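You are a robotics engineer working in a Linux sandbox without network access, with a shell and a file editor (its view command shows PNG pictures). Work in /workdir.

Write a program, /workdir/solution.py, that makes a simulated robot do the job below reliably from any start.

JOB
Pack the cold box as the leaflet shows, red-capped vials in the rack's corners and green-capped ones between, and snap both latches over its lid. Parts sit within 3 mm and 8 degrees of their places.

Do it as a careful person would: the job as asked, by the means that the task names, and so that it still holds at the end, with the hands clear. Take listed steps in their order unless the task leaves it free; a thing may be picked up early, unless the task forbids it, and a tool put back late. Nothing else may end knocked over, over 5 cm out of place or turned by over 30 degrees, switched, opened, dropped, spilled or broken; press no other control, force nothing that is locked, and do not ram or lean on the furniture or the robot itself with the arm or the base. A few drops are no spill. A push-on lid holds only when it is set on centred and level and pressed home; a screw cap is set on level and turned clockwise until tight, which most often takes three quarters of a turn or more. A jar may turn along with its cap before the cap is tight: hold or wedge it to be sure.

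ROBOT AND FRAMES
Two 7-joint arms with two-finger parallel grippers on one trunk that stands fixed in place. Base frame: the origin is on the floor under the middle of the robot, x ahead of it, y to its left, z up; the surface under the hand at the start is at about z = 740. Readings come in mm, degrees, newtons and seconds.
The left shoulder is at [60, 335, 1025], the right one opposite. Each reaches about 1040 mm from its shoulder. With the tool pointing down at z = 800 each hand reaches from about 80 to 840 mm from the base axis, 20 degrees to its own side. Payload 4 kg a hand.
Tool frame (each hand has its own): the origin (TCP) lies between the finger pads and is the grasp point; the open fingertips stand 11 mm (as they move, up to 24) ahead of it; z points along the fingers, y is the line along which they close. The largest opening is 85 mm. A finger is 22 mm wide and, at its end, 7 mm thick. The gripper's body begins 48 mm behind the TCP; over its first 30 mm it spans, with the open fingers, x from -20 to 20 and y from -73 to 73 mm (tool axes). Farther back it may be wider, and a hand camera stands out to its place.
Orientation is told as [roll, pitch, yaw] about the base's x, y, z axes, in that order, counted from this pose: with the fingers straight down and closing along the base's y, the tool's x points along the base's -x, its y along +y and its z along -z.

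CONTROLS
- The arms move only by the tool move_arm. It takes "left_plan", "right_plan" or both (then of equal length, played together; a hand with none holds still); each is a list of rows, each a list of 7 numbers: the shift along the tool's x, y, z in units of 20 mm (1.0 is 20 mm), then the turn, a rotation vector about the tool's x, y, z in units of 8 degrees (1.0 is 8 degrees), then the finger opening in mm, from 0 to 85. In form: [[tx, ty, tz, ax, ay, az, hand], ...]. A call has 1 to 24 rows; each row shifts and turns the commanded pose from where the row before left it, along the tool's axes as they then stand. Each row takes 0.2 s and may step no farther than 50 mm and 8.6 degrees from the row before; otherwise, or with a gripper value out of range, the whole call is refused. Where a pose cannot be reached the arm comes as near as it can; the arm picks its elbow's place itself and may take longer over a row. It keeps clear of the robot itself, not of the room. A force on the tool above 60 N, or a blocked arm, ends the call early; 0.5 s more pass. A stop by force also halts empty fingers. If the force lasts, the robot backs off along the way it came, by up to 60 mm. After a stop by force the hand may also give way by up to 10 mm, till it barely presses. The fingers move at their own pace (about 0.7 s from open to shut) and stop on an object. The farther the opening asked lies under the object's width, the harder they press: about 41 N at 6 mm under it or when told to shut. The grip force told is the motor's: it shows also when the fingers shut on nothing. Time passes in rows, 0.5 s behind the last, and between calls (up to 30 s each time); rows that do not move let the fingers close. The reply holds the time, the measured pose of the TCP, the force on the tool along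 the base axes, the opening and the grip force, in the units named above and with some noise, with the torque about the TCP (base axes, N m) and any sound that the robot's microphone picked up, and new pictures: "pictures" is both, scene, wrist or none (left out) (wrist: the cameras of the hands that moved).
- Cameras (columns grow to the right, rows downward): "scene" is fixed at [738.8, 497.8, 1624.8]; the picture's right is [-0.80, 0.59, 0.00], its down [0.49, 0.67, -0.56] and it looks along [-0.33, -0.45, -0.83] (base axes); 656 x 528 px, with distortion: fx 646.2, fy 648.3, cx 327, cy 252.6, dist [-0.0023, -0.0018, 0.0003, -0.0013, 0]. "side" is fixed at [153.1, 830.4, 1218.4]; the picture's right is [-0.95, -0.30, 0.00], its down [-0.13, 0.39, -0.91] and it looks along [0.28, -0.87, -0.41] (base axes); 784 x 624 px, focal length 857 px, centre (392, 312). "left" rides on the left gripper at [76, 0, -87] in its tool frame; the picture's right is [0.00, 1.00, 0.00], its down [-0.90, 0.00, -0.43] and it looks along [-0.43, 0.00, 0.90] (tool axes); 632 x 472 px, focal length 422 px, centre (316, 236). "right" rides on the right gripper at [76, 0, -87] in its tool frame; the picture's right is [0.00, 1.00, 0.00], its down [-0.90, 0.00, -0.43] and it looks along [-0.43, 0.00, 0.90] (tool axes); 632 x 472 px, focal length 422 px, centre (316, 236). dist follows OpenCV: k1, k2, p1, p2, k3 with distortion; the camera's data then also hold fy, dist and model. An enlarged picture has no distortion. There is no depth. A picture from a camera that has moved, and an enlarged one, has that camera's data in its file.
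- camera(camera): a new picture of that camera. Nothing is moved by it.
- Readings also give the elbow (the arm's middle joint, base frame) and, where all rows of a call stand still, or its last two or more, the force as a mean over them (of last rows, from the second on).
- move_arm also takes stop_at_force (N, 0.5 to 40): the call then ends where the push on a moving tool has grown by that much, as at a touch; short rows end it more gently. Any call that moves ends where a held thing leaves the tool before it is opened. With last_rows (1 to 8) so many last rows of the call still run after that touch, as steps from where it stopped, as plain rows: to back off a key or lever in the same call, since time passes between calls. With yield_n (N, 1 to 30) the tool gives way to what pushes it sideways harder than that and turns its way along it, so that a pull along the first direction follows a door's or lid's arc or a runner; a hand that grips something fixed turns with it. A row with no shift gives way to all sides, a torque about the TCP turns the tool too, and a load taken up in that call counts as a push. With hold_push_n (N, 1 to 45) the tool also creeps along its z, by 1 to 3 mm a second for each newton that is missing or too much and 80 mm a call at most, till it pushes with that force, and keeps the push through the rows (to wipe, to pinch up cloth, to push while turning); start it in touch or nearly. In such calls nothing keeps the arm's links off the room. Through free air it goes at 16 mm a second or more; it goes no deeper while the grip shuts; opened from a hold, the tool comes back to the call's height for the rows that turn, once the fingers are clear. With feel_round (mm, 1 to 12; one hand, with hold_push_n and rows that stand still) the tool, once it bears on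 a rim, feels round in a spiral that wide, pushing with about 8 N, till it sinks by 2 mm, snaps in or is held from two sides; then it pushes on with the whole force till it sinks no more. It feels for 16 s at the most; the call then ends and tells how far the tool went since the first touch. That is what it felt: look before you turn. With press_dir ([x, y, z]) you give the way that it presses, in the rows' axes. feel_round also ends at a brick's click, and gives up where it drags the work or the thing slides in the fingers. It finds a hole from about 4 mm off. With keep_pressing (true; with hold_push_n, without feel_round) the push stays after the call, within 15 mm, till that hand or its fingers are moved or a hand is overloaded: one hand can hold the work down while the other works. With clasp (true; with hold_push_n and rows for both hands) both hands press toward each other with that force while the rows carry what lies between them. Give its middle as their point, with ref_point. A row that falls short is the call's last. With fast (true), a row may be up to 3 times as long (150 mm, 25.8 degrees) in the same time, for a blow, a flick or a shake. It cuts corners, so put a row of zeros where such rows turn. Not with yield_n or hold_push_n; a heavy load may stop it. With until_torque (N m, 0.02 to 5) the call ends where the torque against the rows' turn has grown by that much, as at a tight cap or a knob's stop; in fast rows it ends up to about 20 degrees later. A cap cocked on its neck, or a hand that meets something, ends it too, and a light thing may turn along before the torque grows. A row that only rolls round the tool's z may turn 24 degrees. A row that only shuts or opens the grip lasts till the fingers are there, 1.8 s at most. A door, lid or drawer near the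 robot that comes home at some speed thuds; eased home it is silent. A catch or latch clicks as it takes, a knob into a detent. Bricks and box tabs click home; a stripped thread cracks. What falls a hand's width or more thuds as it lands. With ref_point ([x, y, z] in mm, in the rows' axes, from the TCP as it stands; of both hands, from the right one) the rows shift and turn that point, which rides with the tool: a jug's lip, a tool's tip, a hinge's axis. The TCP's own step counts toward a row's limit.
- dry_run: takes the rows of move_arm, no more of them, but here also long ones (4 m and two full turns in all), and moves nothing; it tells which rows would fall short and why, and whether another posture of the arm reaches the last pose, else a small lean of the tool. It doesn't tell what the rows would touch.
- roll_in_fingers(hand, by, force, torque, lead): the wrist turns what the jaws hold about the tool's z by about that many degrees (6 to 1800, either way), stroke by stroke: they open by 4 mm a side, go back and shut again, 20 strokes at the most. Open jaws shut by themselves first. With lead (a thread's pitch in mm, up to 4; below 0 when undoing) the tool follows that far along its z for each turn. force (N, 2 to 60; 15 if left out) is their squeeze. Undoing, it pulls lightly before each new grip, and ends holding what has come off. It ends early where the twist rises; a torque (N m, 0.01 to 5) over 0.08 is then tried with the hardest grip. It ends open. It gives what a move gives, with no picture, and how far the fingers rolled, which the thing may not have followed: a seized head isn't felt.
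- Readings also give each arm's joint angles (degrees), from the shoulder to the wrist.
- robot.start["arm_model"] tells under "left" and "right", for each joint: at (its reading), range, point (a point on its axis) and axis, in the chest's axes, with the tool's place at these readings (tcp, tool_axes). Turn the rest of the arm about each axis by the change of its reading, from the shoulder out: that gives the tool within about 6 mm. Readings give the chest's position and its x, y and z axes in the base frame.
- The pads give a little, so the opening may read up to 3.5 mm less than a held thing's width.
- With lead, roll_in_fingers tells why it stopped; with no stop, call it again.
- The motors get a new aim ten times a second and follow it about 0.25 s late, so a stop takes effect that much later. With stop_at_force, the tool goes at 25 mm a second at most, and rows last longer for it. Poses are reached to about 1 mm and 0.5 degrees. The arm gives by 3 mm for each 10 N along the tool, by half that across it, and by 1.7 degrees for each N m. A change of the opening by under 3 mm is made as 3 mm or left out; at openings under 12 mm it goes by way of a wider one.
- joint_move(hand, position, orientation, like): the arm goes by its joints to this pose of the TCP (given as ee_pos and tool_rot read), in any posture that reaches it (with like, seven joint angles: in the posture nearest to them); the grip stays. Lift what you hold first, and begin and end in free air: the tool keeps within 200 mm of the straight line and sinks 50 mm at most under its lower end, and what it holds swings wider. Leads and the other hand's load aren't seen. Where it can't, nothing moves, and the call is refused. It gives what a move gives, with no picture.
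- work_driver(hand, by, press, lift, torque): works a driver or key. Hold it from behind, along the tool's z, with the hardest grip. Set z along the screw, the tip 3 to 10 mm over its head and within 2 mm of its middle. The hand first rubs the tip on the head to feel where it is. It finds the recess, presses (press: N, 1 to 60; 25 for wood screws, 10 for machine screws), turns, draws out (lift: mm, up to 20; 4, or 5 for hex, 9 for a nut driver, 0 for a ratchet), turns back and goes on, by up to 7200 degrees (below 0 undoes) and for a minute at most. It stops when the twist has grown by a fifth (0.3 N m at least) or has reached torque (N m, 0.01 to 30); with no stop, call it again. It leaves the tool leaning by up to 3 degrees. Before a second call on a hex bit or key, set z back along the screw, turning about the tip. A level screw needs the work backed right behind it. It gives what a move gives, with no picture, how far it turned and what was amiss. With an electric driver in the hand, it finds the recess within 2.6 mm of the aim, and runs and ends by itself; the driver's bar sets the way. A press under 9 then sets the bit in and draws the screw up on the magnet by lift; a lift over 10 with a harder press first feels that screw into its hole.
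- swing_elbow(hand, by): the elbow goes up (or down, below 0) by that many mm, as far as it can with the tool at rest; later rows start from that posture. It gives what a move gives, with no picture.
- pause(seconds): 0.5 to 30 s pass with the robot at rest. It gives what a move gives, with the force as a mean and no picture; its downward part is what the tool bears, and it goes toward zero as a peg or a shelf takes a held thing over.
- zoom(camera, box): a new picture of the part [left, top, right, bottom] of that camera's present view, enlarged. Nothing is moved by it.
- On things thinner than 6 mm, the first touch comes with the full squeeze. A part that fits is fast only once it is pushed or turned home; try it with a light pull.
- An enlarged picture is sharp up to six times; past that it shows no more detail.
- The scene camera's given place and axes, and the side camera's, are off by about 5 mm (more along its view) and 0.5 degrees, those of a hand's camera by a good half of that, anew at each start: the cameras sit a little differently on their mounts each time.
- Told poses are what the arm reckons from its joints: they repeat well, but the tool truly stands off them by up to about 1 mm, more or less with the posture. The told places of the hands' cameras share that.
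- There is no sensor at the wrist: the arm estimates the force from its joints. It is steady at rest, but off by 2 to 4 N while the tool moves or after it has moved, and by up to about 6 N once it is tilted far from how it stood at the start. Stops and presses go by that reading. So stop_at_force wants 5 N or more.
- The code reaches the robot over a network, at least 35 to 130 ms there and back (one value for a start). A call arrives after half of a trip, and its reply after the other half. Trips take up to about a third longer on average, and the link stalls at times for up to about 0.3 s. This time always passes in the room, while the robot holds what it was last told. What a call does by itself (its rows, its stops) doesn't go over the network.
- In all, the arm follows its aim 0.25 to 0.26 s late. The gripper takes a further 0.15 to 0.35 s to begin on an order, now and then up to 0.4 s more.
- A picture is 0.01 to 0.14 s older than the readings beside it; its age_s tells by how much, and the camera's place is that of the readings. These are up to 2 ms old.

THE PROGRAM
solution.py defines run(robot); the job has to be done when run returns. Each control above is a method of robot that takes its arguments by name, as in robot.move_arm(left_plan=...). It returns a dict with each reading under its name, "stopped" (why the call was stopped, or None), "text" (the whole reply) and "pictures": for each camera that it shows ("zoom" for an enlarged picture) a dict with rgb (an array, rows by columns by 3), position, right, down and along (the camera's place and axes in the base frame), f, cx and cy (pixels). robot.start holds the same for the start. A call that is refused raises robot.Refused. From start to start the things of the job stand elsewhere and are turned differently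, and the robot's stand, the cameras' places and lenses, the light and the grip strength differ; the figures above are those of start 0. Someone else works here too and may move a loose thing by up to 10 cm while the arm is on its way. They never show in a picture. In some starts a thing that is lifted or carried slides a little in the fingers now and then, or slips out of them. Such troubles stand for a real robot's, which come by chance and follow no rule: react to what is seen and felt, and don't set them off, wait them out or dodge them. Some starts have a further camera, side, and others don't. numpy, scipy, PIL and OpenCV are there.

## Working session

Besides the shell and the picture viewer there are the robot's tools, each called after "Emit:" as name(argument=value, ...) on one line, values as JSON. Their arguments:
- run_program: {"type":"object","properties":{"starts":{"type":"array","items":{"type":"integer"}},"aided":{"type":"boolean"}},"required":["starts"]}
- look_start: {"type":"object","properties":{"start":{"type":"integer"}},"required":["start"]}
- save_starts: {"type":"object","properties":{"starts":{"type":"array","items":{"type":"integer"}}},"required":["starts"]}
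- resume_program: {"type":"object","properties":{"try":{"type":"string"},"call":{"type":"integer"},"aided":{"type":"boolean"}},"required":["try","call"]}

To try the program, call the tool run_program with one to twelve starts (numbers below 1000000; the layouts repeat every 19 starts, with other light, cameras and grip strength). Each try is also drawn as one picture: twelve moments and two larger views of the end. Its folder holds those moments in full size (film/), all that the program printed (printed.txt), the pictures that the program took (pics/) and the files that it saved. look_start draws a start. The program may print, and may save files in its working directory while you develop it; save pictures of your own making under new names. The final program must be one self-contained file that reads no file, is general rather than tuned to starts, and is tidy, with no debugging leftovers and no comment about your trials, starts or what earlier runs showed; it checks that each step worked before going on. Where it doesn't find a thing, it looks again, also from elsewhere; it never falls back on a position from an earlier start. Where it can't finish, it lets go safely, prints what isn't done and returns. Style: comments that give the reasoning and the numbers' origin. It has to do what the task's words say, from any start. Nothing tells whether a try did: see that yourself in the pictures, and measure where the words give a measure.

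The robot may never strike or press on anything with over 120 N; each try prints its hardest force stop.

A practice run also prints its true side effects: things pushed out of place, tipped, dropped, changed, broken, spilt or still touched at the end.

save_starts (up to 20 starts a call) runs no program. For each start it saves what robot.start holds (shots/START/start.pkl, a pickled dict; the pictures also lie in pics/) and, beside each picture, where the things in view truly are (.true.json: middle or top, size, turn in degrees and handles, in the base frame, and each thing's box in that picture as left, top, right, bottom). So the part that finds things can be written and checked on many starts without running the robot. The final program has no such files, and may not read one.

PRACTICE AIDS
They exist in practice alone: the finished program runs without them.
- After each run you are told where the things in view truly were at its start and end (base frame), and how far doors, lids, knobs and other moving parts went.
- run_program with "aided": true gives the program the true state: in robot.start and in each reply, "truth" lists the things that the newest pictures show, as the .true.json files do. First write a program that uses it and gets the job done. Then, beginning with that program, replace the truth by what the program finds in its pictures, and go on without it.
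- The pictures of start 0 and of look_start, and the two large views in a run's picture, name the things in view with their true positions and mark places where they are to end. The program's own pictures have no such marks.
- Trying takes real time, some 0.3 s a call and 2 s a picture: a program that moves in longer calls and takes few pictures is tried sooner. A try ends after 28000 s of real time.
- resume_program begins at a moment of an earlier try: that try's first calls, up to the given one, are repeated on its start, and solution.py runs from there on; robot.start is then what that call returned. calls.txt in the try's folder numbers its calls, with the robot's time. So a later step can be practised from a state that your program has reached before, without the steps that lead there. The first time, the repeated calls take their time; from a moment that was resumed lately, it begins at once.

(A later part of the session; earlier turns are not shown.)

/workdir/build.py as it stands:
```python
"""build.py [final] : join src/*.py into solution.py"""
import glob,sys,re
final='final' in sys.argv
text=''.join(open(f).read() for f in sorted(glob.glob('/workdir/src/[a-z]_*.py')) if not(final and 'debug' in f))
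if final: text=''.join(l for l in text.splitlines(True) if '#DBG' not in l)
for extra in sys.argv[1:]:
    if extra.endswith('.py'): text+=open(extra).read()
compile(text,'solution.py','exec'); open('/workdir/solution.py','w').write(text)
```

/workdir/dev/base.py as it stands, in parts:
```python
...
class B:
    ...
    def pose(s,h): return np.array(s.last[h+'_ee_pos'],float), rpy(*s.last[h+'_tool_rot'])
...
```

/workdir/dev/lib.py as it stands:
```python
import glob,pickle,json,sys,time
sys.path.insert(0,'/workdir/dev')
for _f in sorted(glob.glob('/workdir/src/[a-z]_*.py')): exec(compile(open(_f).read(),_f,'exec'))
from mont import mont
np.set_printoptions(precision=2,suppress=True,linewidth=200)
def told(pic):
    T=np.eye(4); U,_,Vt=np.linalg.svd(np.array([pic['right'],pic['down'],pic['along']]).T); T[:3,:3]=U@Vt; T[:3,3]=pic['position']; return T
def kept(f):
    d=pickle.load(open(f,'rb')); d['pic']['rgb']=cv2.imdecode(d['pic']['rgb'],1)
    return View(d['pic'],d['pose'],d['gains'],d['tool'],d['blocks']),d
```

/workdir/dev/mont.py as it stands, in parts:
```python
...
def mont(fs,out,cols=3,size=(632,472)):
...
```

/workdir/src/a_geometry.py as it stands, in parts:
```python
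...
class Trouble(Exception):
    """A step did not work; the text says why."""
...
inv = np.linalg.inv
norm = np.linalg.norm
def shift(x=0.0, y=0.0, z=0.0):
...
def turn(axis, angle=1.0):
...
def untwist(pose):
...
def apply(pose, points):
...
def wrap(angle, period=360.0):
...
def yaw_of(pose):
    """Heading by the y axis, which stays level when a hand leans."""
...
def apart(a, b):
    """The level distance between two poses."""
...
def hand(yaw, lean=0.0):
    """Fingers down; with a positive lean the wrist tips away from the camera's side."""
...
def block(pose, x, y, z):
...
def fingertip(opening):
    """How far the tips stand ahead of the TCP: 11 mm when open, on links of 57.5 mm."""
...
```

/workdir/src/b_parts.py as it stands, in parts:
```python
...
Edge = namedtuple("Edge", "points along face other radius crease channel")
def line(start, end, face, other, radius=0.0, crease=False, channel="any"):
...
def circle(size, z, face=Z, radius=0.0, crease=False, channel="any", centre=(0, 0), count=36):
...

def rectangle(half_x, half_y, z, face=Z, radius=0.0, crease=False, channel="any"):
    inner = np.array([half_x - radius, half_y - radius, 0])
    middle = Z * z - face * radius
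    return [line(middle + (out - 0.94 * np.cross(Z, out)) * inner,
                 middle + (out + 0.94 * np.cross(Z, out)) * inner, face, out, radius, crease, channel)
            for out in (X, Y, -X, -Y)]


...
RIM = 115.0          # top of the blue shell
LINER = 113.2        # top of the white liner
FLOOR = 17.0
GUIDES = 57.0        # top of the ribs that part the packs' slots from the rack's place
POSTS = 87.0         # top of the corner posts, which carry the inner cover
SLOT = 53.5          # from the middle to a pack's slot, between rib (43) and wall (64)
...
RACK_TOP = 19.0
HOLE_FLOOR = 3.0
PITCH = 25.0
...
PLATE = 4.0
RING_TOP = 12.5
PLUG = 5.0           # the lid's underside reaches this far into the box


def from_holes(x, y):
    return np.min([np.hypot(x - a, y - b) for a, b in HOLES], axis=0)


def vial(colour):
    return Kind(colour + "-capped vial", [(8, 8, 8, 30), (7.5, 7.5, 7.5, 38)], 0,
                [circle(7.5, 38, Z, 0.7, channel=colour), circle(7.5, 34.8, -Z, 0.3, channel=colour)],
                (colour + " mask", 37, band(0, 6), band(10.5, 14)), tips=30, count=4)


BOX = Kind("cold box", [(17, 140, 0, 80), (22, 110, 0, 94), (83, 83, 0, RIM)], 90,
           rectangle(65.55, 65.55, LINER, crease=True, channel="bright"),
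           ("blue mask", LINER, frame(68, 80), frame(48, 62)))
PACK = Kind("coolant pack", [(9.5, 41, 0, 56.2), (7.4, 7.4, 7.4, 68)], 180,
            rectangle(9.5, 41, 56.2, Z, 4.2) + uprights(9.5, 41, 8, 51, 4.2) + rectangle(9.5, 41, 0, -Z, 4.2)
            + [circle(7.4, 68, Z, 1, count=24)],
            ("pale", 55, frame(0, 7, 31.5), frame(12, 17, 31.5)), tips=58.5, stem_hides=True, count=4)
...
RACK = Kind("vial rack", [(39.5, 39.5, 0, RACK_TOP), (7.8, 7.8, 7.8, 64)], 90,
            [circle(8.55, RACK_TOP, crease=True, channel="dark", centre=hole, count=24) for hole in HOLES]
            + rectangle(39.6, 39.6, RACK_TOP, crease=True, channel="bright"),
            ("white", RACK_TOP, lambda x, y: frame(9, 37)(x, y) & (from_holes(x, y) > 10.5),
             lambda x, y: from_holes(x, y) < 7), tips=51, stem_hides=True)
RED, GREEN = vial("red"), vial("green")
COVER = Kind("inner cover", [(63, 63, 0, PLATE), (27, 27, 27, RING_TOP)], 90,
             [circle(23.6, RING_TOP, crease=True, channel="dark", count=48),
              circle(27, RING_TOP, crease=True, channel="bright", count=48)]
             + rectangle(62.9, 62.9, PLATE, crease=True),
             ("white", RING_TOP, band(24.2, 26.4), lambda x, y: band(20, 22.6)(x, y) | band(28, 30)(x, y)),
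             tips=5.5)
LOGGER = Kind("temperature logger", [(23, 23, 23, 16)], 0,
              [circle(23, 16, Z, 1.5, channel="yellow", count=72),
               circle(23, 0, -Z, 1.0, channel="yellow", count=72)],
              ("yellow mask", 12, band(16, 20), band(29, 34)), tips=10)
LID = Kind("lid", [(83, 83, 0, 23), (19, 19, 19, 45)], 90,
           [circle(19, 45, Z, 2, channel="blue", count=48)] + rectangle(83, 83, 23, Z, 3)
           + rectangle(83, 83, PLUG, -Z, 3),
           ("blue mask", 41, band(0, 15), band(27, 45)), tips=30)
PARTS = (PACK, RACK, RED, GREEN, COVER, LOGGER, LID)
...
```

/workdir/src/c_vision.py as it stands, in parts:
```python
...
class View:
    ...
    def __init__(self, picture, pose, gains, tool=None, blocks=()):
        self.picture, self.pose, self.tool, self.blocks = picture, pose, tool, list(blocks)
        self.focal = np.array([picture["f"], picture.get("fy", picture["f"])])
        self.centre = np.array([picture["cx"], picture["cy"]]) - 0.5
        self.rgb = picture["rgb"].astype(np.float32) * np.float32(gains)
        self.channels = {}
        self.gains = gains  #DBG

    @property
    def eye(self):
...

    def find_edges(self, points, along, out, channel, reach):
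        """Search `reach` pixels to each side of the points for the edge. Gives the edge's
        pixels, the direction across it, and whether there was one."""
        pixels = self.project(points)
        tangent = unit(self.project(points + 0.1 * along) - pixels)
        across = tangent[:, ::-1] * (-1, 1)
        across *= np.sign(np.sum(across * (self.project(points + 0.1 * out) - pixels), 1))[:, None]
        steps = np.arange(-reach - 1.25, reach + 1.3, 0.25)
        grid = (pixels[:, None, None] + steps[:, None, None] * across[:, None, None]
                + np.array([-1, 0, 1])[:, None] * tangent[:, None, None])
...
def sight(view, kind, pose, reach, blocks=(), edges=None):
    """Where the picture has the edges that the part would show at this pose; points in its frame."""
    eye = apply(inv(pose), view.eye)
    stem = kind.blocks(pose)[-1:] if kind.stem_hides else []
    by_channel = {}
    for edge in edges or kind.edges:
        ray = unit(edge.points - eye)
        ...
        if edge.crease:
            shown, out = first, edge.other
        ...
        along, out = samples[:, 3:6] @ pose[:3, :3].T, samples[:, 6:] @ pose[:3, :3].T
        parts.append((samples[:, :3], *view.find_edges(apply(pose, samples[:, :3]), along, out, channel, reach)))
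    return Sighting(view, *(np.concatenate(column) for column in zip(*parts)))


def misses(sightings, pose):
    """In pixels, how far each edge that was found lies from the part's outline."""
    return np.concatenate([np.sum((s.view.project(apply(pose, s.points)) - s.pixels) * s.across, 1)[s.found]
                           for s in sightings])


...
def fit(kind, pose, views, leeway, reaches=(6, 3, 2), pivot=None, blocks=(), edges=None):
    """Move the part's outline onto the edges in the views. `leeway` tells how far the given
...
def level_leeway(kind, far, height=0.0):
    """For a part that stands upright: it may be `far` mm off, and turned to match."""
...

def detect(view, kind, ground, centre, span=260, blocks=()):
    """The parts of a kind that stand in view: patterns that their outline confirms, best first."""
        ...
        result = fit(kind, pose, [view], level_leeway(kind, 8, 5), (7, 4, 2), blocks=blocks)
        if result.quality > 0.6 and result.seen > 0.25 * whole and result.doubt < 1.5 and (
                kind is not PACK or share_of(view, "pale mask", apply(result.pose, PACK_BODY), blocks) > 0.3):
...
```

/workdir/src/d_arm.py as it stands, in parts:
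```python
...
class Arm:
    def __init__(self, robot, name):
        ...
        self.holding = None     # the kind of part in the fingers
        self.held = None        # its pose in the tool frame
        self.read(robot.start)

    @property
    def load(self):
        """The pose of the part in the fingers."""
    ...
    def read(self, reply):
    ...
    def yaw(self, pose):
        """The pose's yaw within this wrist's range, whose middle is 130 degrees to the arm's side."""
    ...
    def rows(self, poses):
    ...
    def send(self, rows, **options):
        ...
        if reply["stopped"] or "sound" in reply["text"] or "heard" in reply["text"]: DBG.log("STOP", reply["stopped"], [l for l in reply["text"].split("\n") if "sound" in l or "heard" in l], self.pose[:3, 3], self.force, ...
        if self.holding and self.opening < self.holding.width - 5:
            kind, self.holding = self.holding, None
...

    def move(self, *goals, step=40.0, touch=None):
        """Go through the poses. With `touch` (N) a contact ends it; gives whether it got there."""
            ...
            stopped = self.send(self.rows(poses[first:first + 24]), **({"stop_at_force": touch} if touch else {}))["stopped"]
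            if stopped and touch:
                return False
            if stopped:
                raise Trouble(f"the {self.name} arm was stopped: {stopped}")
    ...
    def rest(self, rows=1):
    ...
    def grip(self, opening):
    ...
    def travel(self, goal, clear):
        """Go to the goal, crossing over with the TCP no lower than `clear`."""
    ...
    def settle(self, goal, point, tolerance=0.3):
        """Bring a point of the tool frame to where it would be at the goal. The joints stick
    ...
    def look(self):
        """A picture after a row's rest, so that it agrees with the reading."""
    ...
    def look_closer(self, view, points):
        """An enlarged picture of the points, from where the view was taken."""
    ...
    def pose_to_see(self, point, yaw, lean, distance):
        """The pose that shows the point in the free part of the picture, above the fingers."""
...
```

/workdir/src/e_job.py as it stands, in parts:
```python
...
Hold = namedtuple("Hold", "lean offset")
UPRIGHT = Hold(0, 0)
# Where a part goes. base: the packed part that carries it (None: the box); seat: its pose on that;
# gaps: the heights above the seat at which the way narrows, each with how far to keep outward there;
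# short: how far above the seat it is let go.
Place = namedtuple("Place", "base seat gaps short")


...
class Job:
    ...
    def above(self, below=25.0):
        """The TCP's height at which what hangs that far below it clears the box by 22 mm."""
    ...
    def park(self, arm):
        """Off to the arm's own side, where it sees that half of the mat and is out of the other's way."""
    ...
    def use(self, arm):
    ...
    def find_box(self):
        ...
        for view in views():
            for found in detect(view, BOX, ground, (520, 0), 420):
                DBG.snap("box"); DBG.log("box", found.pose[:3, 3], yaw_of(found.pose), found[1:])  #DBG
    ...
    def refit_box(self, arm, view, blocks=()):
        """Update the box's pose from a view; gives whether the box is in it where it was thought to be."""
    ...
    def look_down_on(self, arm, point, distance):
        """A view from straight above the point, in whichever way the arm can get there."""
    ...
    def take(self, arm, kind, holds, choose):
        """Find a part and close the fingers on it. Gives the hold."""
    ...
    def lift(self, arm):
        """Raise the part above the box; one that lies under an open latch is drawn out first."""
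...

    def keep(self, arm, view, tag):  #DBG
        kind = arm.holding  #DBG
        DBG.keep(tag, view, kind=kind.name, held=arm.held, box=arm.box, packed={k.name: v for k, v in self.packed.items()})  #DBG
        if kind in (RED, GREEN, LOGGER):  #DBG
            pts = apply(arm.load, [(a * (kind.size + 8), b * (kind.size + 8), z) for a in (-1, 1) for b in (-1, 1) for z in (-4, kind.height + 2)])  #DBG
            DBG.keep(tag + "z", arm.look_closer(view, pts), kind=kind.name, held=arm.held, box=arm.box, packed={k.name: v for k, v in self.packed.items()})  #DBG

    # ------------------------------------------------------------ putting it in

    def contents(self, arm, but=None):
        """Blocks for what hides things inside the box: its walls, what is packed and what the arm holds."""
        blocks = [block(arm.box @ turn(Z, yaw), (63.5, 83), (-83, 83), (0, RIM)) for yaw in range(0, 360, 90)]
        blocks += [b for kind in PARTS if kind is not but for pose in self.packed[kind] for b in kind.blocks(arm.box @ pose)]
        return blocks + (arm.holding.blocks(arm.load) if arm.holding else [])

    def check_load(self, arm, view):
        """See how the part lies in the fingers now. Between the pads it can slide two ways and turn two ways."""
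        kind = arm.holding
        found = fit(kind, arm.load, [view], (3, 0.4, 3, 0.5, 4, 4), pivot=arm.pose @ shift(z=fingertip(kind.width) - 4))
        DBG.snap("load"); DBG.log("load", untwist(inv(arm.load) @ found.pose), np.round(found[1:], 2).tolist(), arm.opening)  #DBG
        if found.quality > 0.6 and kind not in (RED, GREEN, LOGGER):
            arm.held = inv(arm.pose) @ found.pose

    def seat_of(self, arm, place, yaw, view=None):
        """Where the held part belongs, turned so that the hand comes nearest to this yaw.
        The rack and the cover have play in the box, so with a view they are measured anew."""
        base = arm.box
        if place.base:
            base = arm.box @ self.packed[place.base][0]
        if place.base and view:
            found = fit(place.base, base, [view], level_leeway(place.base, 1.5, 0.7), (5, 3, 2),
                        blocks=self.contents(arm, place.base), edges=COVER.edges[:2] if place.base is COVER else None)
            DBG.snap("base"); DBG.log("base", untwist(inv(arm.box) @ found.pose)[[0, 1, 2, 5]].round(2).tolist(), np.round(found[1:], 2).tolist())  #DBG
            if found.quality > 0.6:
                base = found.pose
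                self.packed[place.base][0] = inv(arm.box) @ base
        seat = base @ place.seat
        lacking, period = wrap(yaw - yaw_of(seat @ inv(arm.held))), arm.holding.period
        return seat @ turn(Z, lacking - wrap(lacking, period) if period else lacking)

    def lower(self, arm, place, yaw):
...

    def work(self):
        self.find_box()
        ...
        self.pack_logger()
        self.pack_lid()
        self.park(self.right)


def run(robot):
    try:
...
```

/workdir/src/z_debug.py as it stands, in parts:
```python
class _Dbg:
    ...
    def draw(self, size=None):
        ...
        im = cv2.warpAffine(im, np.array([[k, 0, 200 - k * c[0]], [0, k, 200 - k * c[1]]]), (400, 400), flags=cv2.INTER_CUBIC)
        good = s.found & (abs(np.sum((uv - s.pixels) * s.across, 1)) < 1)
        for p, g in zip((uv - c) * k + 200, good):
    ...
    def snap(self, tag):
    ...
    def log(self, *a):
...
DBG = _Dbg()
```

View /tmp/m.png

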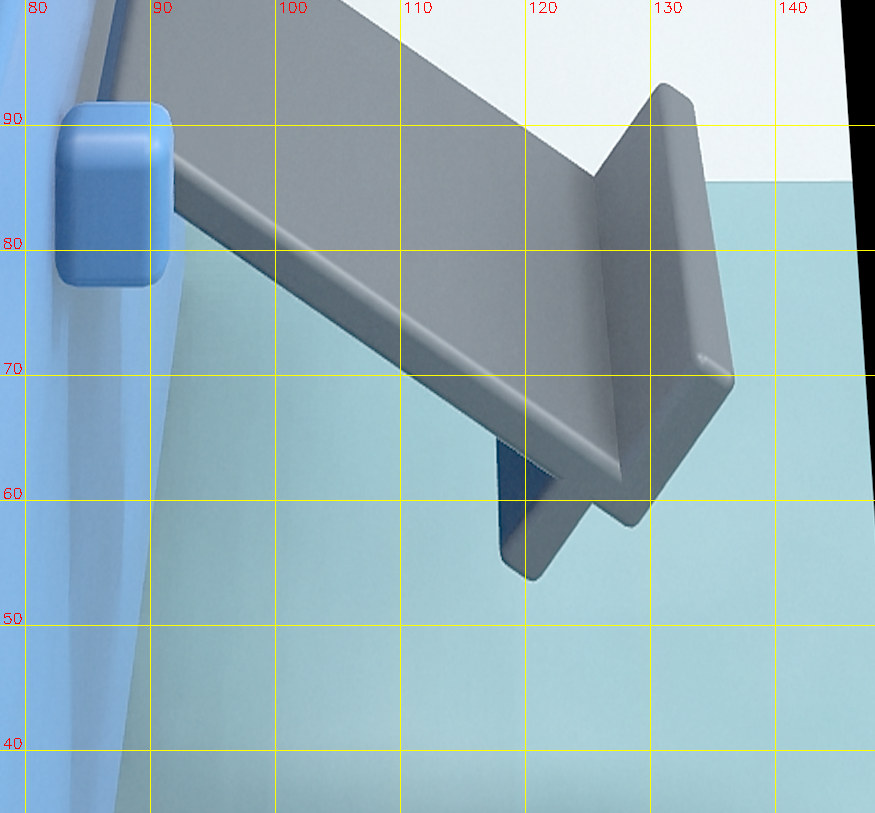

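```bash
cd /workdir; python3 - <<'E'
p='src/b_parts.py'; s=open(p).read()
s=s.replace("FLOOR = 17.0","FLOOR = 16.0").replace("HOLE_FLOOR = 3.0","HOLE_FLOOR = 4.0")
s=s.replace('''def rectangle(''','''def stripe(size, low, high, channel):
    """Both edges of a coloured band round an upright cylinder."""
    rings = ((circle(size, low), -Z), (circle(size, high), Z))
    return [Edge(ring.points, ring.along, ring.other, ring.face * side, 0.0, True, channel) for ring, side in rings]


def rectangle(''',1)
s=s.replace('''RED, GREEN = vial("red"), vial("green")
''','''RED, GREEN = vial("red"), vial("green")
# The label's band tells a vial's tilt, but shows well only in an enlarged picture.
CLOSE_UP = {kind: kind.edges + stripe(8, 3.9, 6.9, kind.edges[0].channel) for kind in (RED, GREEN)}
''')
s=s.replace('''PLUG = 5.0           # the lid's underside reaches this far into the box
''','''PLUG = 5.0           # the lid's underside reaches this far into the box
# A latch, as (outward, up) from the middle of the box's underside. Open, it hangs 125 degrees
# from upright, and the thumb lip on its back is its lowest point, 46 degrees below the hinge.
HINGE = np.array([87.0, 88.5])
LIP = 48.5           # from the hinge to that lip
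''')
open(p,'w').write(s)

p='src/c_vision.py'; s=open(p).read()
s=s.replace('''        self.channels = {}
''','''        self.channels = {}
        # The outlines are good to about half a plain pixel, so enlarged pictures count in coarser ones.
        self.coarse = max(1.0, picture["f"] / 860)
''')
s=s.replace("channel, reach)))","channel,\n                                                       reach * view.coarse)))")
s=s.replace('''s.across, 1)[s.found]
                           for s in sightings])''','''s.across, 1)[s.found]
                           / s.view.coarse for s in sightings])''')
open(p,'w').write(s)

p='src/z_debug.py'; s=open(p).read()
s=s.replace("s.across, 1)) < 1)","s.across, 1)) < s.view.coarse)")
open(p,'w').write(s)

p='src/d_arm.py'; s=open(p).read()
s=s.replace('''        if self.holding and self.opening < self.holding.width - 5:''','''        self.heard += [line for line in reply["text"].split("\\n") if line.startswith("heard")]
        if self.holding and self.opening < self.holding.width - 5:''')
s=s.replace('''        self.held = None        # its pose in the tool frame
''','''        self.held = None        # its pose in the tool frame
        self.heard = []
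''')
s=s.replace('''            if stopped and touch:
                return False
''','''            if stopped and self.holding:
                self.rest(3)    # if the part has left, the fingers need this long to show it
            if stopped and touch:
                return False
''')
open(p,'w').write(s)

p='src/e_job.py'; s=open(p).read()
a=s.index('    def keep(self'); b=s.index('    def work(self)')
new='''    def keep(self, arm, view, tag):  #DBG
        DBG.keep(tag, view, kind=arm.holding and arm.holding.name, held=arm.held, box=arm.box, packed={k.name: v for k, v in self.packed.items()})  #DBG

    # ------------------------------------------------------------ putting it in

    def contents(self, arm, but=None):
        """Blocks for what hides things inside the box: its walls and what is packed."""
        blocks = [block(arm.box @ turn(Z, yaw), (63.5, 83), (-83, 83), (0, RIM)) for yaw in range(0, 360, 90)]
        return blocks + [b for kind in PARTS if kind is not but for pose in self.packed[kind]
                         for b in kind.blocks(arm.box @ pose)]

    def check_load(self, arm, view):
        """See how the part lies in the fingers now. Between the pads it can slide two ways and
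        turn two ways. The pose known so far is kept unless another fits clearly better."""
        kind, blocks = arm.holding, self.contents(arm)
        if kind in CLOSE_UP:
            view = arm.look_closer(view, apply(arm.load, [(x, y, z) for x in (-18, 18) for y in (-18, 18) for z in (-4, 40)]))
            self.keep(arm, view, "zoom")  #DBG
        pads = arm.pose @ shift(z=fingertip(kind.width) - 4)
        upright = pads[:3, :3].T @ arm.load[:3, 2]
        pads = pads @ turn(Y, math.degrees(math.atan2(upright[0], upright[2])))
        leeway = (3, 0.4, 3, 0.5, 4, 4 if kind.period else 0)
        options = dict(pivot=pads, blocks=blocks, edges=CLOSE_UP.get(kind))
        best = still = fit(kind, arm.load, [view], np.zeros(6), (2,), **options)
        for x, tip in ((0, 0), (-3, 0), (3, 0), (0, -7), (0, 7), (-3, -7), (3, 7), (3, -7), (-3, 7)):
            if best.quality > 0.85:
                break
            found = fit(kind, pads @ shift(x) @ turn(Y, tip) @ inv(pads) @ arm.load, [view], leeway, (8, 4, 2), **options)
            if found.quality > max(0.6, best.quality + 0.12 * (best is still)):
                best = found
                DBG.snap("slid")  #DBG
        if best is still: fit(kind, arm.load, [view], np.zeros(6), (2,), **options); DBG.snap("load")  #DBG
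        DBG.log("load", round(still.quality, 2), *([] if best is still else ["SLID", untwist(inv(arm.load) @ best.pose), np.round(best[1:], 2).tolist()]), arm.opening)  #DBG
        arm.held = inv(arm.pose) @ best.pose

    def measure_base(self, arm, kind, view):
        """The rack and the cover have play in the box, so their holes and ring are measured anew."""
        found = fit(kind, arm.box @ self.packed[kind][0], [view], level_leeway(kind, 0.7, 0.3), (5, 3, 2),
                    blocks=self.contents(arm, kind) + arm.holding.blocks(arm.load),
                    edges=COVER.edges[:2] if kind is COVER else None)
        DBG.snap("base"); DBG.log("base", untwist(inv(arm.box) @ found.pose)[[0, 1, 2, 5]].round(2).tolist(), np.round(found[1:], 2).tolist())  #DBG
        if found.quality > 0.6:
            self.packed[kind][0] = inv(arm.box) @ found.pose

    def seat_of(self, arm, place, yaw):
        """Where the held part belongs, turned so that the hand comes nearest to this yaw."""
        seat = arm.box @ (self.packed[place.base][0] if place.base else np.eye(4)) @ place.seat
        lacking, period = wrap(yaw - yaw_of(seat @ inv(arm.held))), arm.holding.period
        return seat @ turn(Z, lacking - wrap(lacking, period) if period else lacking)

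    def lower(self, arm, place, yaw):
        """Let the part down to its seat, lining it up 3 mm above each narrow gap; gives whether it got there."""
        def goal():
            outward = arm.box[:3, :3] @ place.seat[:3, 0]
            return shift(*(gap.aside * outward + (gap.height + 3) * Z)) @ self.seat_of(arm, place, yaw) @ inv(arm.held)

        for gap in place.gaps:
            if not arm.move(goal(), step=5, touch=8):
                return False
            if gap is place.gaps[-1]:
                view = arm.look()
                self.keep(arm, view, "gap")  #DBG
                self.check_load(arm, view)
            arm.settle(goal(), arm.held[:3, 3], gap.play / 2)
        seat = self.seat_of(arm, place, yaw)
        arm.move(shift(z=seat[2, 3] + place.short - arm.load[2, 3]) @ arm.pose, step=3, touch=7)
        DBG.log("lowered", untwist(inv(seat) @ arm.load), arm.force)  #DBG
        return arm.load[2, 3] - seat[2, 3] < place.short + 2

    def let_go(self, arm):
        kind, arm.holding = arm.holding, None
        arm.grip(kind.width + 4.5)
        arm.move(shift(z=15) @ arm.pose, shift(z=max(30, self.above() - arm.pose[2, 3])) @ arm.pose, step=25)

    def put(self, arm, place, yaw):
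        kind = arm.holding
        self.lift(arm)
        for _ in range(3):
            seat = self.seat_of(arm, place, yaw)
            hover = shift(z=self.above(0) - seat[2, 3]) @ seat @ inv(arm.held)
            arm.travel(hover, hover[2, 3])
            view = arm.look()
            self.keep(arm, view, "hover")  #DBG
            self.check_load(arm, view)
            # Cover and lid hide the box; it was measured just before they were taken.
            if kind not in (COVER, LID):
                self.refit_box(arm, view, kind.blocks(arm.load))
            if place.base:
                self.measure_base(arm, place.base, view)
            if self.lower(arm, place, yaw):
                seat = self.seat_of(arm, place, yaw)
                self.let_go(arm)
                view = arm.look()
                self.keep(arm, view, "placed")  #DBG
                found = fit(kind, seat, [view], level_leeway(kind, 1, 2), (5, 3, 2), blocks=self.contents(arm))
                DBG.snap("placed"); DBG.log("placed", untwist(inv(seat) @ found.pose), np.round(found[1:], 2).tolist())  #DBG
                self.packed[kind].append(inv(arm.box) @ seat)
                return
            self.keep(arm, arm.look(), "blocked")  #DBG
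            arm.move(shift(z=hover[2, 3] - arm.pose[2, 3]) @ arm.pose, step=15)
        raise Trouble(f"the {kind.name} did not go in")

    def pack(self, arm, kind, place, holds, choose=lambda poses: poses[0]):
        """Take a part and put it in its place. `holds` gives the hand's yaw there for each way to hold it."""
        self.use(arm)
        for _ in range(3):
            try:
                if kind in (COVER, LID):
                    arm.travel(arm.pose_to_see(apply(arm.box, (0, 0, LINER)), holds[UPRIGHT], 0, 225), self.above())
                    self.refit_box(arm, arm.look())
                hold = self.take(arm, kind, holds, choose)
                return self.put(arm, place, holds[hold])
            except Dropped:
                DBG.log("DROPPED", kind.name, arm.pose[:3, 3], apply(inv(arm.box), arm.load[:3, 3]))  #DBG
                self.keep(arm, arm.look(), "dropped"); self.robot.camera(camera="scene")  #DBG
                arm.move(shift(z=max(10, self.above() - arm.pose[2, 3])) @ arm.pose, step=25)
                arm.grip(60)
                self.keep(arm, self.look_down_on(arm, np.r_[arm.pose[:2, 3], self.box[2, 3]], 300), "dropped")  #DBG
        raise Trouble(f"the {kind.name} kept slipping")

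    # ------------------------------------------------------------ the steps

    def holds_for(self, arm, outward, lean, offset):
        """The two ways to lean toward the box's middle over a place that lies in the direction `outward`."""
        outward += yaw_of(self.box)
        ways = {Hold(lean, offset): outward + 180, Hold(-lean, -offset): outward}
        return {hold: yaw for hold, yaw in ways.items() if -15 < arm.side * arm.yaw(hand(yaw)) < 235}

    def pack_coolant(self):
        # Keep off the wall at the rim; past the ribs, keep to it, since it can only guide.
        gaps = Gap(RIM - FLOOR, 2.5, -2), Gap(POSTS - FLOOR, 1.2, -0.3), Gap(GUIDES - FLOOR, 0.9, 0.2)
        for outward in (90, 0, 180, 270):
            self.pack(self.left, PACK, Place(None, turn(Z, outward) @ shift(SLOT, 0, FLOOR), gaps, 0),
                      self.holds_for(self.left, outward, 8, 4),
                      lambda poses: min(poses, key=lambda pose: norm(pose[:3, 3] - self.left.shoulder)))

    def pack_rack(self):
        gaps = Gap(PACK.height, 3), Gap(GUIDES - FLOOR, 0.8)
        self.pack(self.left, RACK, Place(None, shift(z=FLOOR), gaps, 0), {UPRIGHT: 90})

    def pack_vials(self, arm, kind, directions, lean, offset):
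        for outward in directions:
            x, y = PITCH * np.round(turn(Z, outward - yaw_of(self.packed[RACK][0]))[:2, 0])
            self.pack(arm, kind, Place(RACK, shift(x, y, HOLE_FLOOR), (Gap(RACK_TOP - HOLE_FLOOR, 0.5),), 5),
                      self.holds_for(arm, outward, lean, offset),
                      lambda poses: max(poses, key=lambda pose: apart(pose, self.box)))

    def pack_cover(self):
        self.pack(self.left, COVER, Place(None, shift(z=POSTS), (Gap(RIM - POSTS, 1),), -0.5), {UPRIGHT: 90})

    def pack_logger(self):
        self.pack(self.right, LOGGER, Place(COVER, shift(z=PLATE), (Gap(RING_TOP - PLATE, 0.5),), -0.5), {UPRIGHT: -90})

    def pack_lid(self):
        self.pack(self.right, LID, Place(None, shift(z=RIM - PLUG), (Gap(PLUG, 0.8),), -1), {UPRIGHT: -90})

    def snap_latch(self, arm):
        """Swing the latch on the arm's side up with shut fingers; past 75 degrees it snaps over by itself."""
        def corner_at(outward, up):
            # The fingers point at the box, 25 degrees down; this is their upper front corner.
            return arm.box @ shift(0, arm.side * outward, up) @ hand(90 * arm.side, 65) @ shift(-11, 0, -fingertip(0))

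        def toward(angle):
            return np.array([math.cos(math.radians(angle)), math.sin(math.radians(angle))])

        self.use(arm)
        arm.order = 0.0
        # The lip rides 10 mm behind that corner, on its own arc: pushed straight up it would jam.
        arc = [HINGE + LIP * toward(a) - 10 * toward(max(a, 25)) for a in np.linspace(-56, 84, 15)]
        for _ in range(3):
            arm.travel(corner_at(165, 165), self.above())
            view = arm.look()
            found = fit(LID, arm.box @ self.packed[LID][0], [view], level_leeway(LID, 3, 0.5), (8, 4, 2))
            DBG.snap("lid"); DBG.log("lid", untwist(inv(arm.box @ self.packed[LID][0]) @ found.pose), np.round(found[1:], 2).tolist()); self.keep(arm, view, "latch")  #DBG
            if found.quality > 0.6:
                arm.box = self.box = found.pose @ inv(self.packed[LID][0])
            arm.heard = []
            if arm.move(corner_at(152, 41), corner_at(105, 41), step=8, touch=15):
                arm.send(arm.rows([corner_at(*point) for point in arc]), stop_at_force=20)
                DBG.log("latch", apply(inv(arm.box) @ arm.pose, (11, 0, 24.5)), arm.force, arm.heard)  #DBG
            _, outward, up = apply(inv(arm.box) @ arm.pose, (11, 0, fingertip(0)))
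            arm.move(corner_at(155, up), corner_at(155, 150), step=15)
            view = arm.look()
            self.keep(arm, view, "latched")  #DBG
            if any("click" in sound for sound in arm.heard):
                return
        raise Trouble(f"the {arm.name} latch did not snap")

'''
s=s[:a]+new+s[b:]
s=s.replace('''# gaps: the heights above the seat at which the way narrows, each with how far to keep outward there;
# short: how far above the seat it is let go.
Place = namedtuple("Place", "base seat gaps short")
''','''# short: how far above the seat it is let go. Its way narrows at gaps: each has a height above the
# seat, the play to each side there, and how far to keep outward.
Place = namedtuple("Place", "base seat gaps short")
Gap = namedtuple("Gap", "height play aside", defaults=(0,))
''')
s=s.replace('''        self.pack_lid()
        self.park(self.right)
''','''        self.pack_lid()
        for arm in (self.right, self.left):
            self.snap_latch(arm)
        self.park(self.left)
''')
s=s.replace('''            for found in detect(view, BOX, ground, (520, 0), 420):''','''            for found in detect(view, BOX, ground, (520, 0), 420, doubt=4):''')
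open(p,'w').write(s)
p='src/c_vision.py'; s=open(p).read()
s=s.replace("span=260, blocks=()):","span=260, blocks=(), doubt=1.5):").replace("result.doubt < 1.5","result.doubt < doubt")
open(p,'w').write(s)
E
python3 build.py; cat > dev/t_load.py <<'E'
exec(open('/workdir/dev/lib.py').read())
K={k.name:k for k in PARTS}
class A: pass
ims=[]
for f in sorted(glob.glob('/workdir/runs/010_start0/v*.pkl')):
    if not any(t in f for t in('hover','gap')): continue
    v,d=kept(f); k=K[d['kind']]
    if (k in CLOSE_UP)!=f.endswith('z.pkl'): continue
    a=A(); a.holding=k; a.pose=v.tool; a.held=d['held']; a.load=a.pose@a.held; a.box=d['box']; a.look_closer=lambda *x:v; a.opening=f[-15:]
    j=Job.__new__(Job); j.packed={K[n]:p for n,p in d['packed'].items()}; j.keep=lambda *x:0
    DBG.snap=lambda t:None; DBG.log=print
    j.check_load(a,v)
E
python3 dev/t_load.py
```

```text
load 0.95 /v017_hover.pkl
load 0.92 t0/v018_gap.pkl
load 0.8 /v024_hover.pkl
load 0.71 SLID [ 0.14 -0.25 -0.67 -0.05 -0.32  0.28] [1.0, 31.0, 0.25] t0/v025_gap.pkl
load 0.86 /v031_hover.pkl
load 0.61 SLID [ 0.48 -0.03 -1.1  -0.04 -0.9  -0.19] [1.0, 31.0, 0.24] t0/v032_gap.pkl
load 0.91 /v038_hover.pkl
load 0.55 SLID [-0.87 -0.19 -1.28 -0.08  0.26 -0.08] [0.87, 27.0, 0.29] t0/v039_gap.pkl
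load 0.99 /v045_hover.pkl
load 1.0 t0/v046_gap.pkl
load 0.64 SLID [-0.31 -0.27 -1.79  0.43  0.17 -0.  ] [0.88, 44.0, 0.18] v054_hoverz.pkl
load 0.24 SLID [-0.27 -0.12 -5.45  3.05  0.02 -0.01] [0.8, 43.0, 0.2] 0/v056_gapz.pkl
load 0.22 SLID [-0.33 -0.37 -3.53  0.29  0.3  -0.  ] [0.96, 49.0, 0.18] v065_hoverz.pkl
load 0.04 SLID [-0.35 -0.03 -6.7   3.01  0.28 -0.02] [0.84, 32.0, 0.18] 0/v067_gapz.pkl
load 0.71 SLID [ 0.46 -0.43 -0.84 -0.3   0.86  0.  ] [0.96, 54.0, 0.34] v076_hoverz.pkl
load 0.75 SLID [-0.68  0.16 -0.08  0.21  1.35  0.  ] [1.0, 20.0, 1.77] 0/v078_gapz.pkl
load 0.54 SLID [ 0.51  0.06  0.26  0.17 -0.4   0.  ] [0.78, 39.0, 0.2] v087_hoverz.pkl
load 0.38 SLID [ 0.62  0.16 -3.33  2.27 -1.8   0.01] [0.87, 47.0, 0.2] 0/v089_gapz.pkl
load 0.89 v098_hoverz.pkl
load 0.42 0/v100_gapz.pkl
load 0.91 v109_hoverz.pkl
load 0.57 0/v111_gapz.pkl
load 0.81 SLID [-0.01  0.02 -0.48 -0.18 -0.13 -0.  ] [1.0, 48.0, 0.26] v120_hoverz.pkl
load 0.22 0/v122_gapz.pkl
load 0.0 SLID [ 0.71 -1.31 -2.35 -1.58 -1.02 -0.  ] [0.9, 47.0, 0.26] v131_hoverz.pkl
load 0.0 SLID [ 0.79 -1.5  -2.1  -1.66 -1.05 -0.  ] [0.62, 20.0, 0.32] 0/v133_gapz.pkl
load 0.87 /v140_hover.pkl
load 0.78 t0/v141_gap.pkl
load 0.84 SLID [-0.02  0.04 -0.26  1.54  0.03 -0.01] [0.98, 55.0, 0.19] /v148_hover.pkl
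load 0.93 t0/v150_gap.pkl
load 0.94 /v158_hover.pkl
load 0.97 t0/v159_gap.pkl
```

```bash
cd /workdir; cat > dev/fit_vial.py <<'E'
exec(open('/workdir/dev/lib.py').read())
data=[kept(f) for f in sorted(glob.glob('/workdir/runs/010_start0/v*graspedz.pkl'))][:8]
def mk(p,c):
    r,top,fil,r2,low,bl,bh,rb=p
    return [circle(r,top,Z,fil,channel=c),circle(r2,low,-Z,0.0,channel=c)]+stripe(rb,bl,bh,c)
def cost(p,show=False):
    t=0
    for v,d in data:
        c=d['kind'].split('-')[0]; k=RED if c=='red' else GREEN; P=v.tool@d['held']
        f=fit(k,P,[v],(1,1,.15,0,0,0),(5,3,2),edges=mk(p,c))
        m=misses(DBG.last[2],f.pose); n=len(DBG.last[2][0].found); t+=(np.sum(np.minimum(m**2,1))+(n-len(m))*.5)/n
        if show:
            ims.append(DBG.draw())
            g=fit(k,f.pose,[v],(3,3,3,4,4,0),(3,2),edges=mk(p,c),pivot=f.pose@shift(z=34))
            print(c,untwist(inv(P)@f.pose)[:3],np.round(f[1:],2),untwist(inv(f.pose)@g.pose))
    return t
p=np.array([7.5,38,.7,7.5,34.8,3.9,6.9,8.05]); best=cost(p); print(best)
for step in (.2,.1):
  for it in range(2):
    for i in (0,2,3,4,5,6):
        for s in (1,-1):
            while True:
                q=p.copy(); q[i]+=s*step*(2 if i in(2,4) else 1); c=cost(q)
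                if c<best-1e-3 and q[2]>=0: p,best=q,c
                else: break
    print(p,best)
ims=[]; cost(p,True); mont(ims,'/tmp/m.png',4,(400,400))
E
python3 dev/fit_vial.py
```

```text
2.20259965967852
[ 7.5  38.    1.1   7.5  35.2   3.7   6.9   8.05] 1.9642802822020378
[ 7.5  38.    0.7   7.5  35.2   3.9   7.1   8.05] 1.5704569075658394
[ 7.5  38.    0.7   7.5  35.2   3.9   7.1   8.05] 1.5704569075658394
[ 7.5  38.    0.7   7.5  35.2   3.9   7.1   8.05] 1.5704569075658394
red [-0.24 -0.03 -0.04] [ 0.88 44.    0.07] [-0.06 -0.14 -0.87  0.18  0.2   0.  ]
red [-0.16 -0.04 -0.02] [ 0.94 48.    0.07] [-0.07 -0.09 -0.6   0.17  0.25  0.  ]
red [-0.   -0.16 -0.08] [ 0.84 48.    0.14] [ 0.03 -0.11  0.07 -0.61 -0.31  0.  ]
red [0.34 0.02 0.03] [ 0.86 43.    0.08] [ 0.11 -0.01 -0.24  0.08 -0.36  0.  ]
green [ 0.05 -0.06  0.03] [ 0.85 39.    0.1 ] [ 0.23 -0.08  0.67  0.41 -0.21  0.  ]
green [-0.09 -0.13  0.02] [ 0.95 52.    0.11] [-0.03 -0.17  0.31  0.05 -0.34  0.  ]
green [-0.07 -0.15 -0.03] [ 0.77 37.    0.09] [ 0.02  0.06 -0.06  0.06 -0.05  0.  ]
green [ 0.05 -0.15  0.04] [ 0.78 35.    0.1 ] [ 0.14 -0.11  0.45  0.17 -0.13  0.  ]
```

View /tmp/m.png

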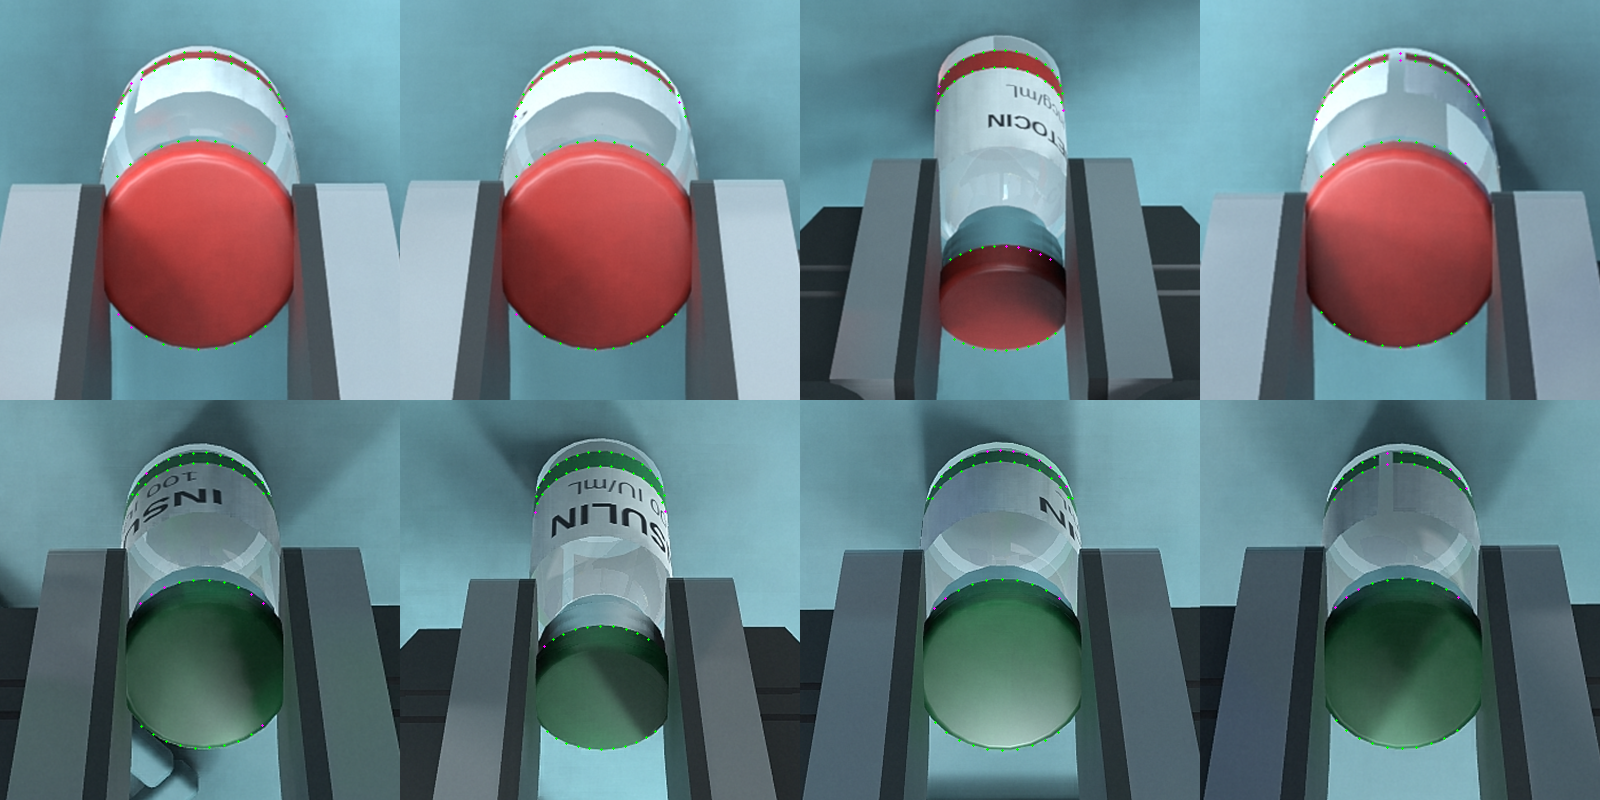

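```bash
cd /workdir; python3 - <<'E'
p='src/b_parts.py'; s=open(p).read()
s=s.replace("circle(7.5, 34.8, -Z, 0.3, channel=colour)","circle(7.5, 35.1, -Z, channel=colour)").replace("stripe(8, 3.9, 6.9,","stripe(8.05, 4, 7,")
open(p,'w').write(s)
p='src/e_job.py'; s=open(p).read()
a=s.index('    def lower(self'); b=s.index('        arm.move(shift(z=seat[2, 3] + place.short')
s=s[:a]+'''    def lower(self, arm, place, seat):
        """Let the part down to its seat, lining it up 3 mm above each narrow gap; gives whether it got there."""
        for gap in place.gaps:
            outward = arm.box[:3, :3] @ place.seat[:3, 0]
            goal = shift(*(gap.aside * outward + (gap.height + 3) * Z)) @ seat @ inv(arm.held)
            if not arm.move(goal, step=5, touch=8):
                return False
            arm.settle(goal, arm.held[:3, 3], gap.play / 2)
'''+s[b:]
s=s.replace('''            if self.lower(arm, place, yaw):
                seat = self.seat_of(arm, place, yaw)
''','''            seat = self.seat_of(arm, place, yaw)
            if self.lower(arm, place, seat):
''')
open(p,'w').write(s)
E
python3 build.py
```

```text
(no output)
```

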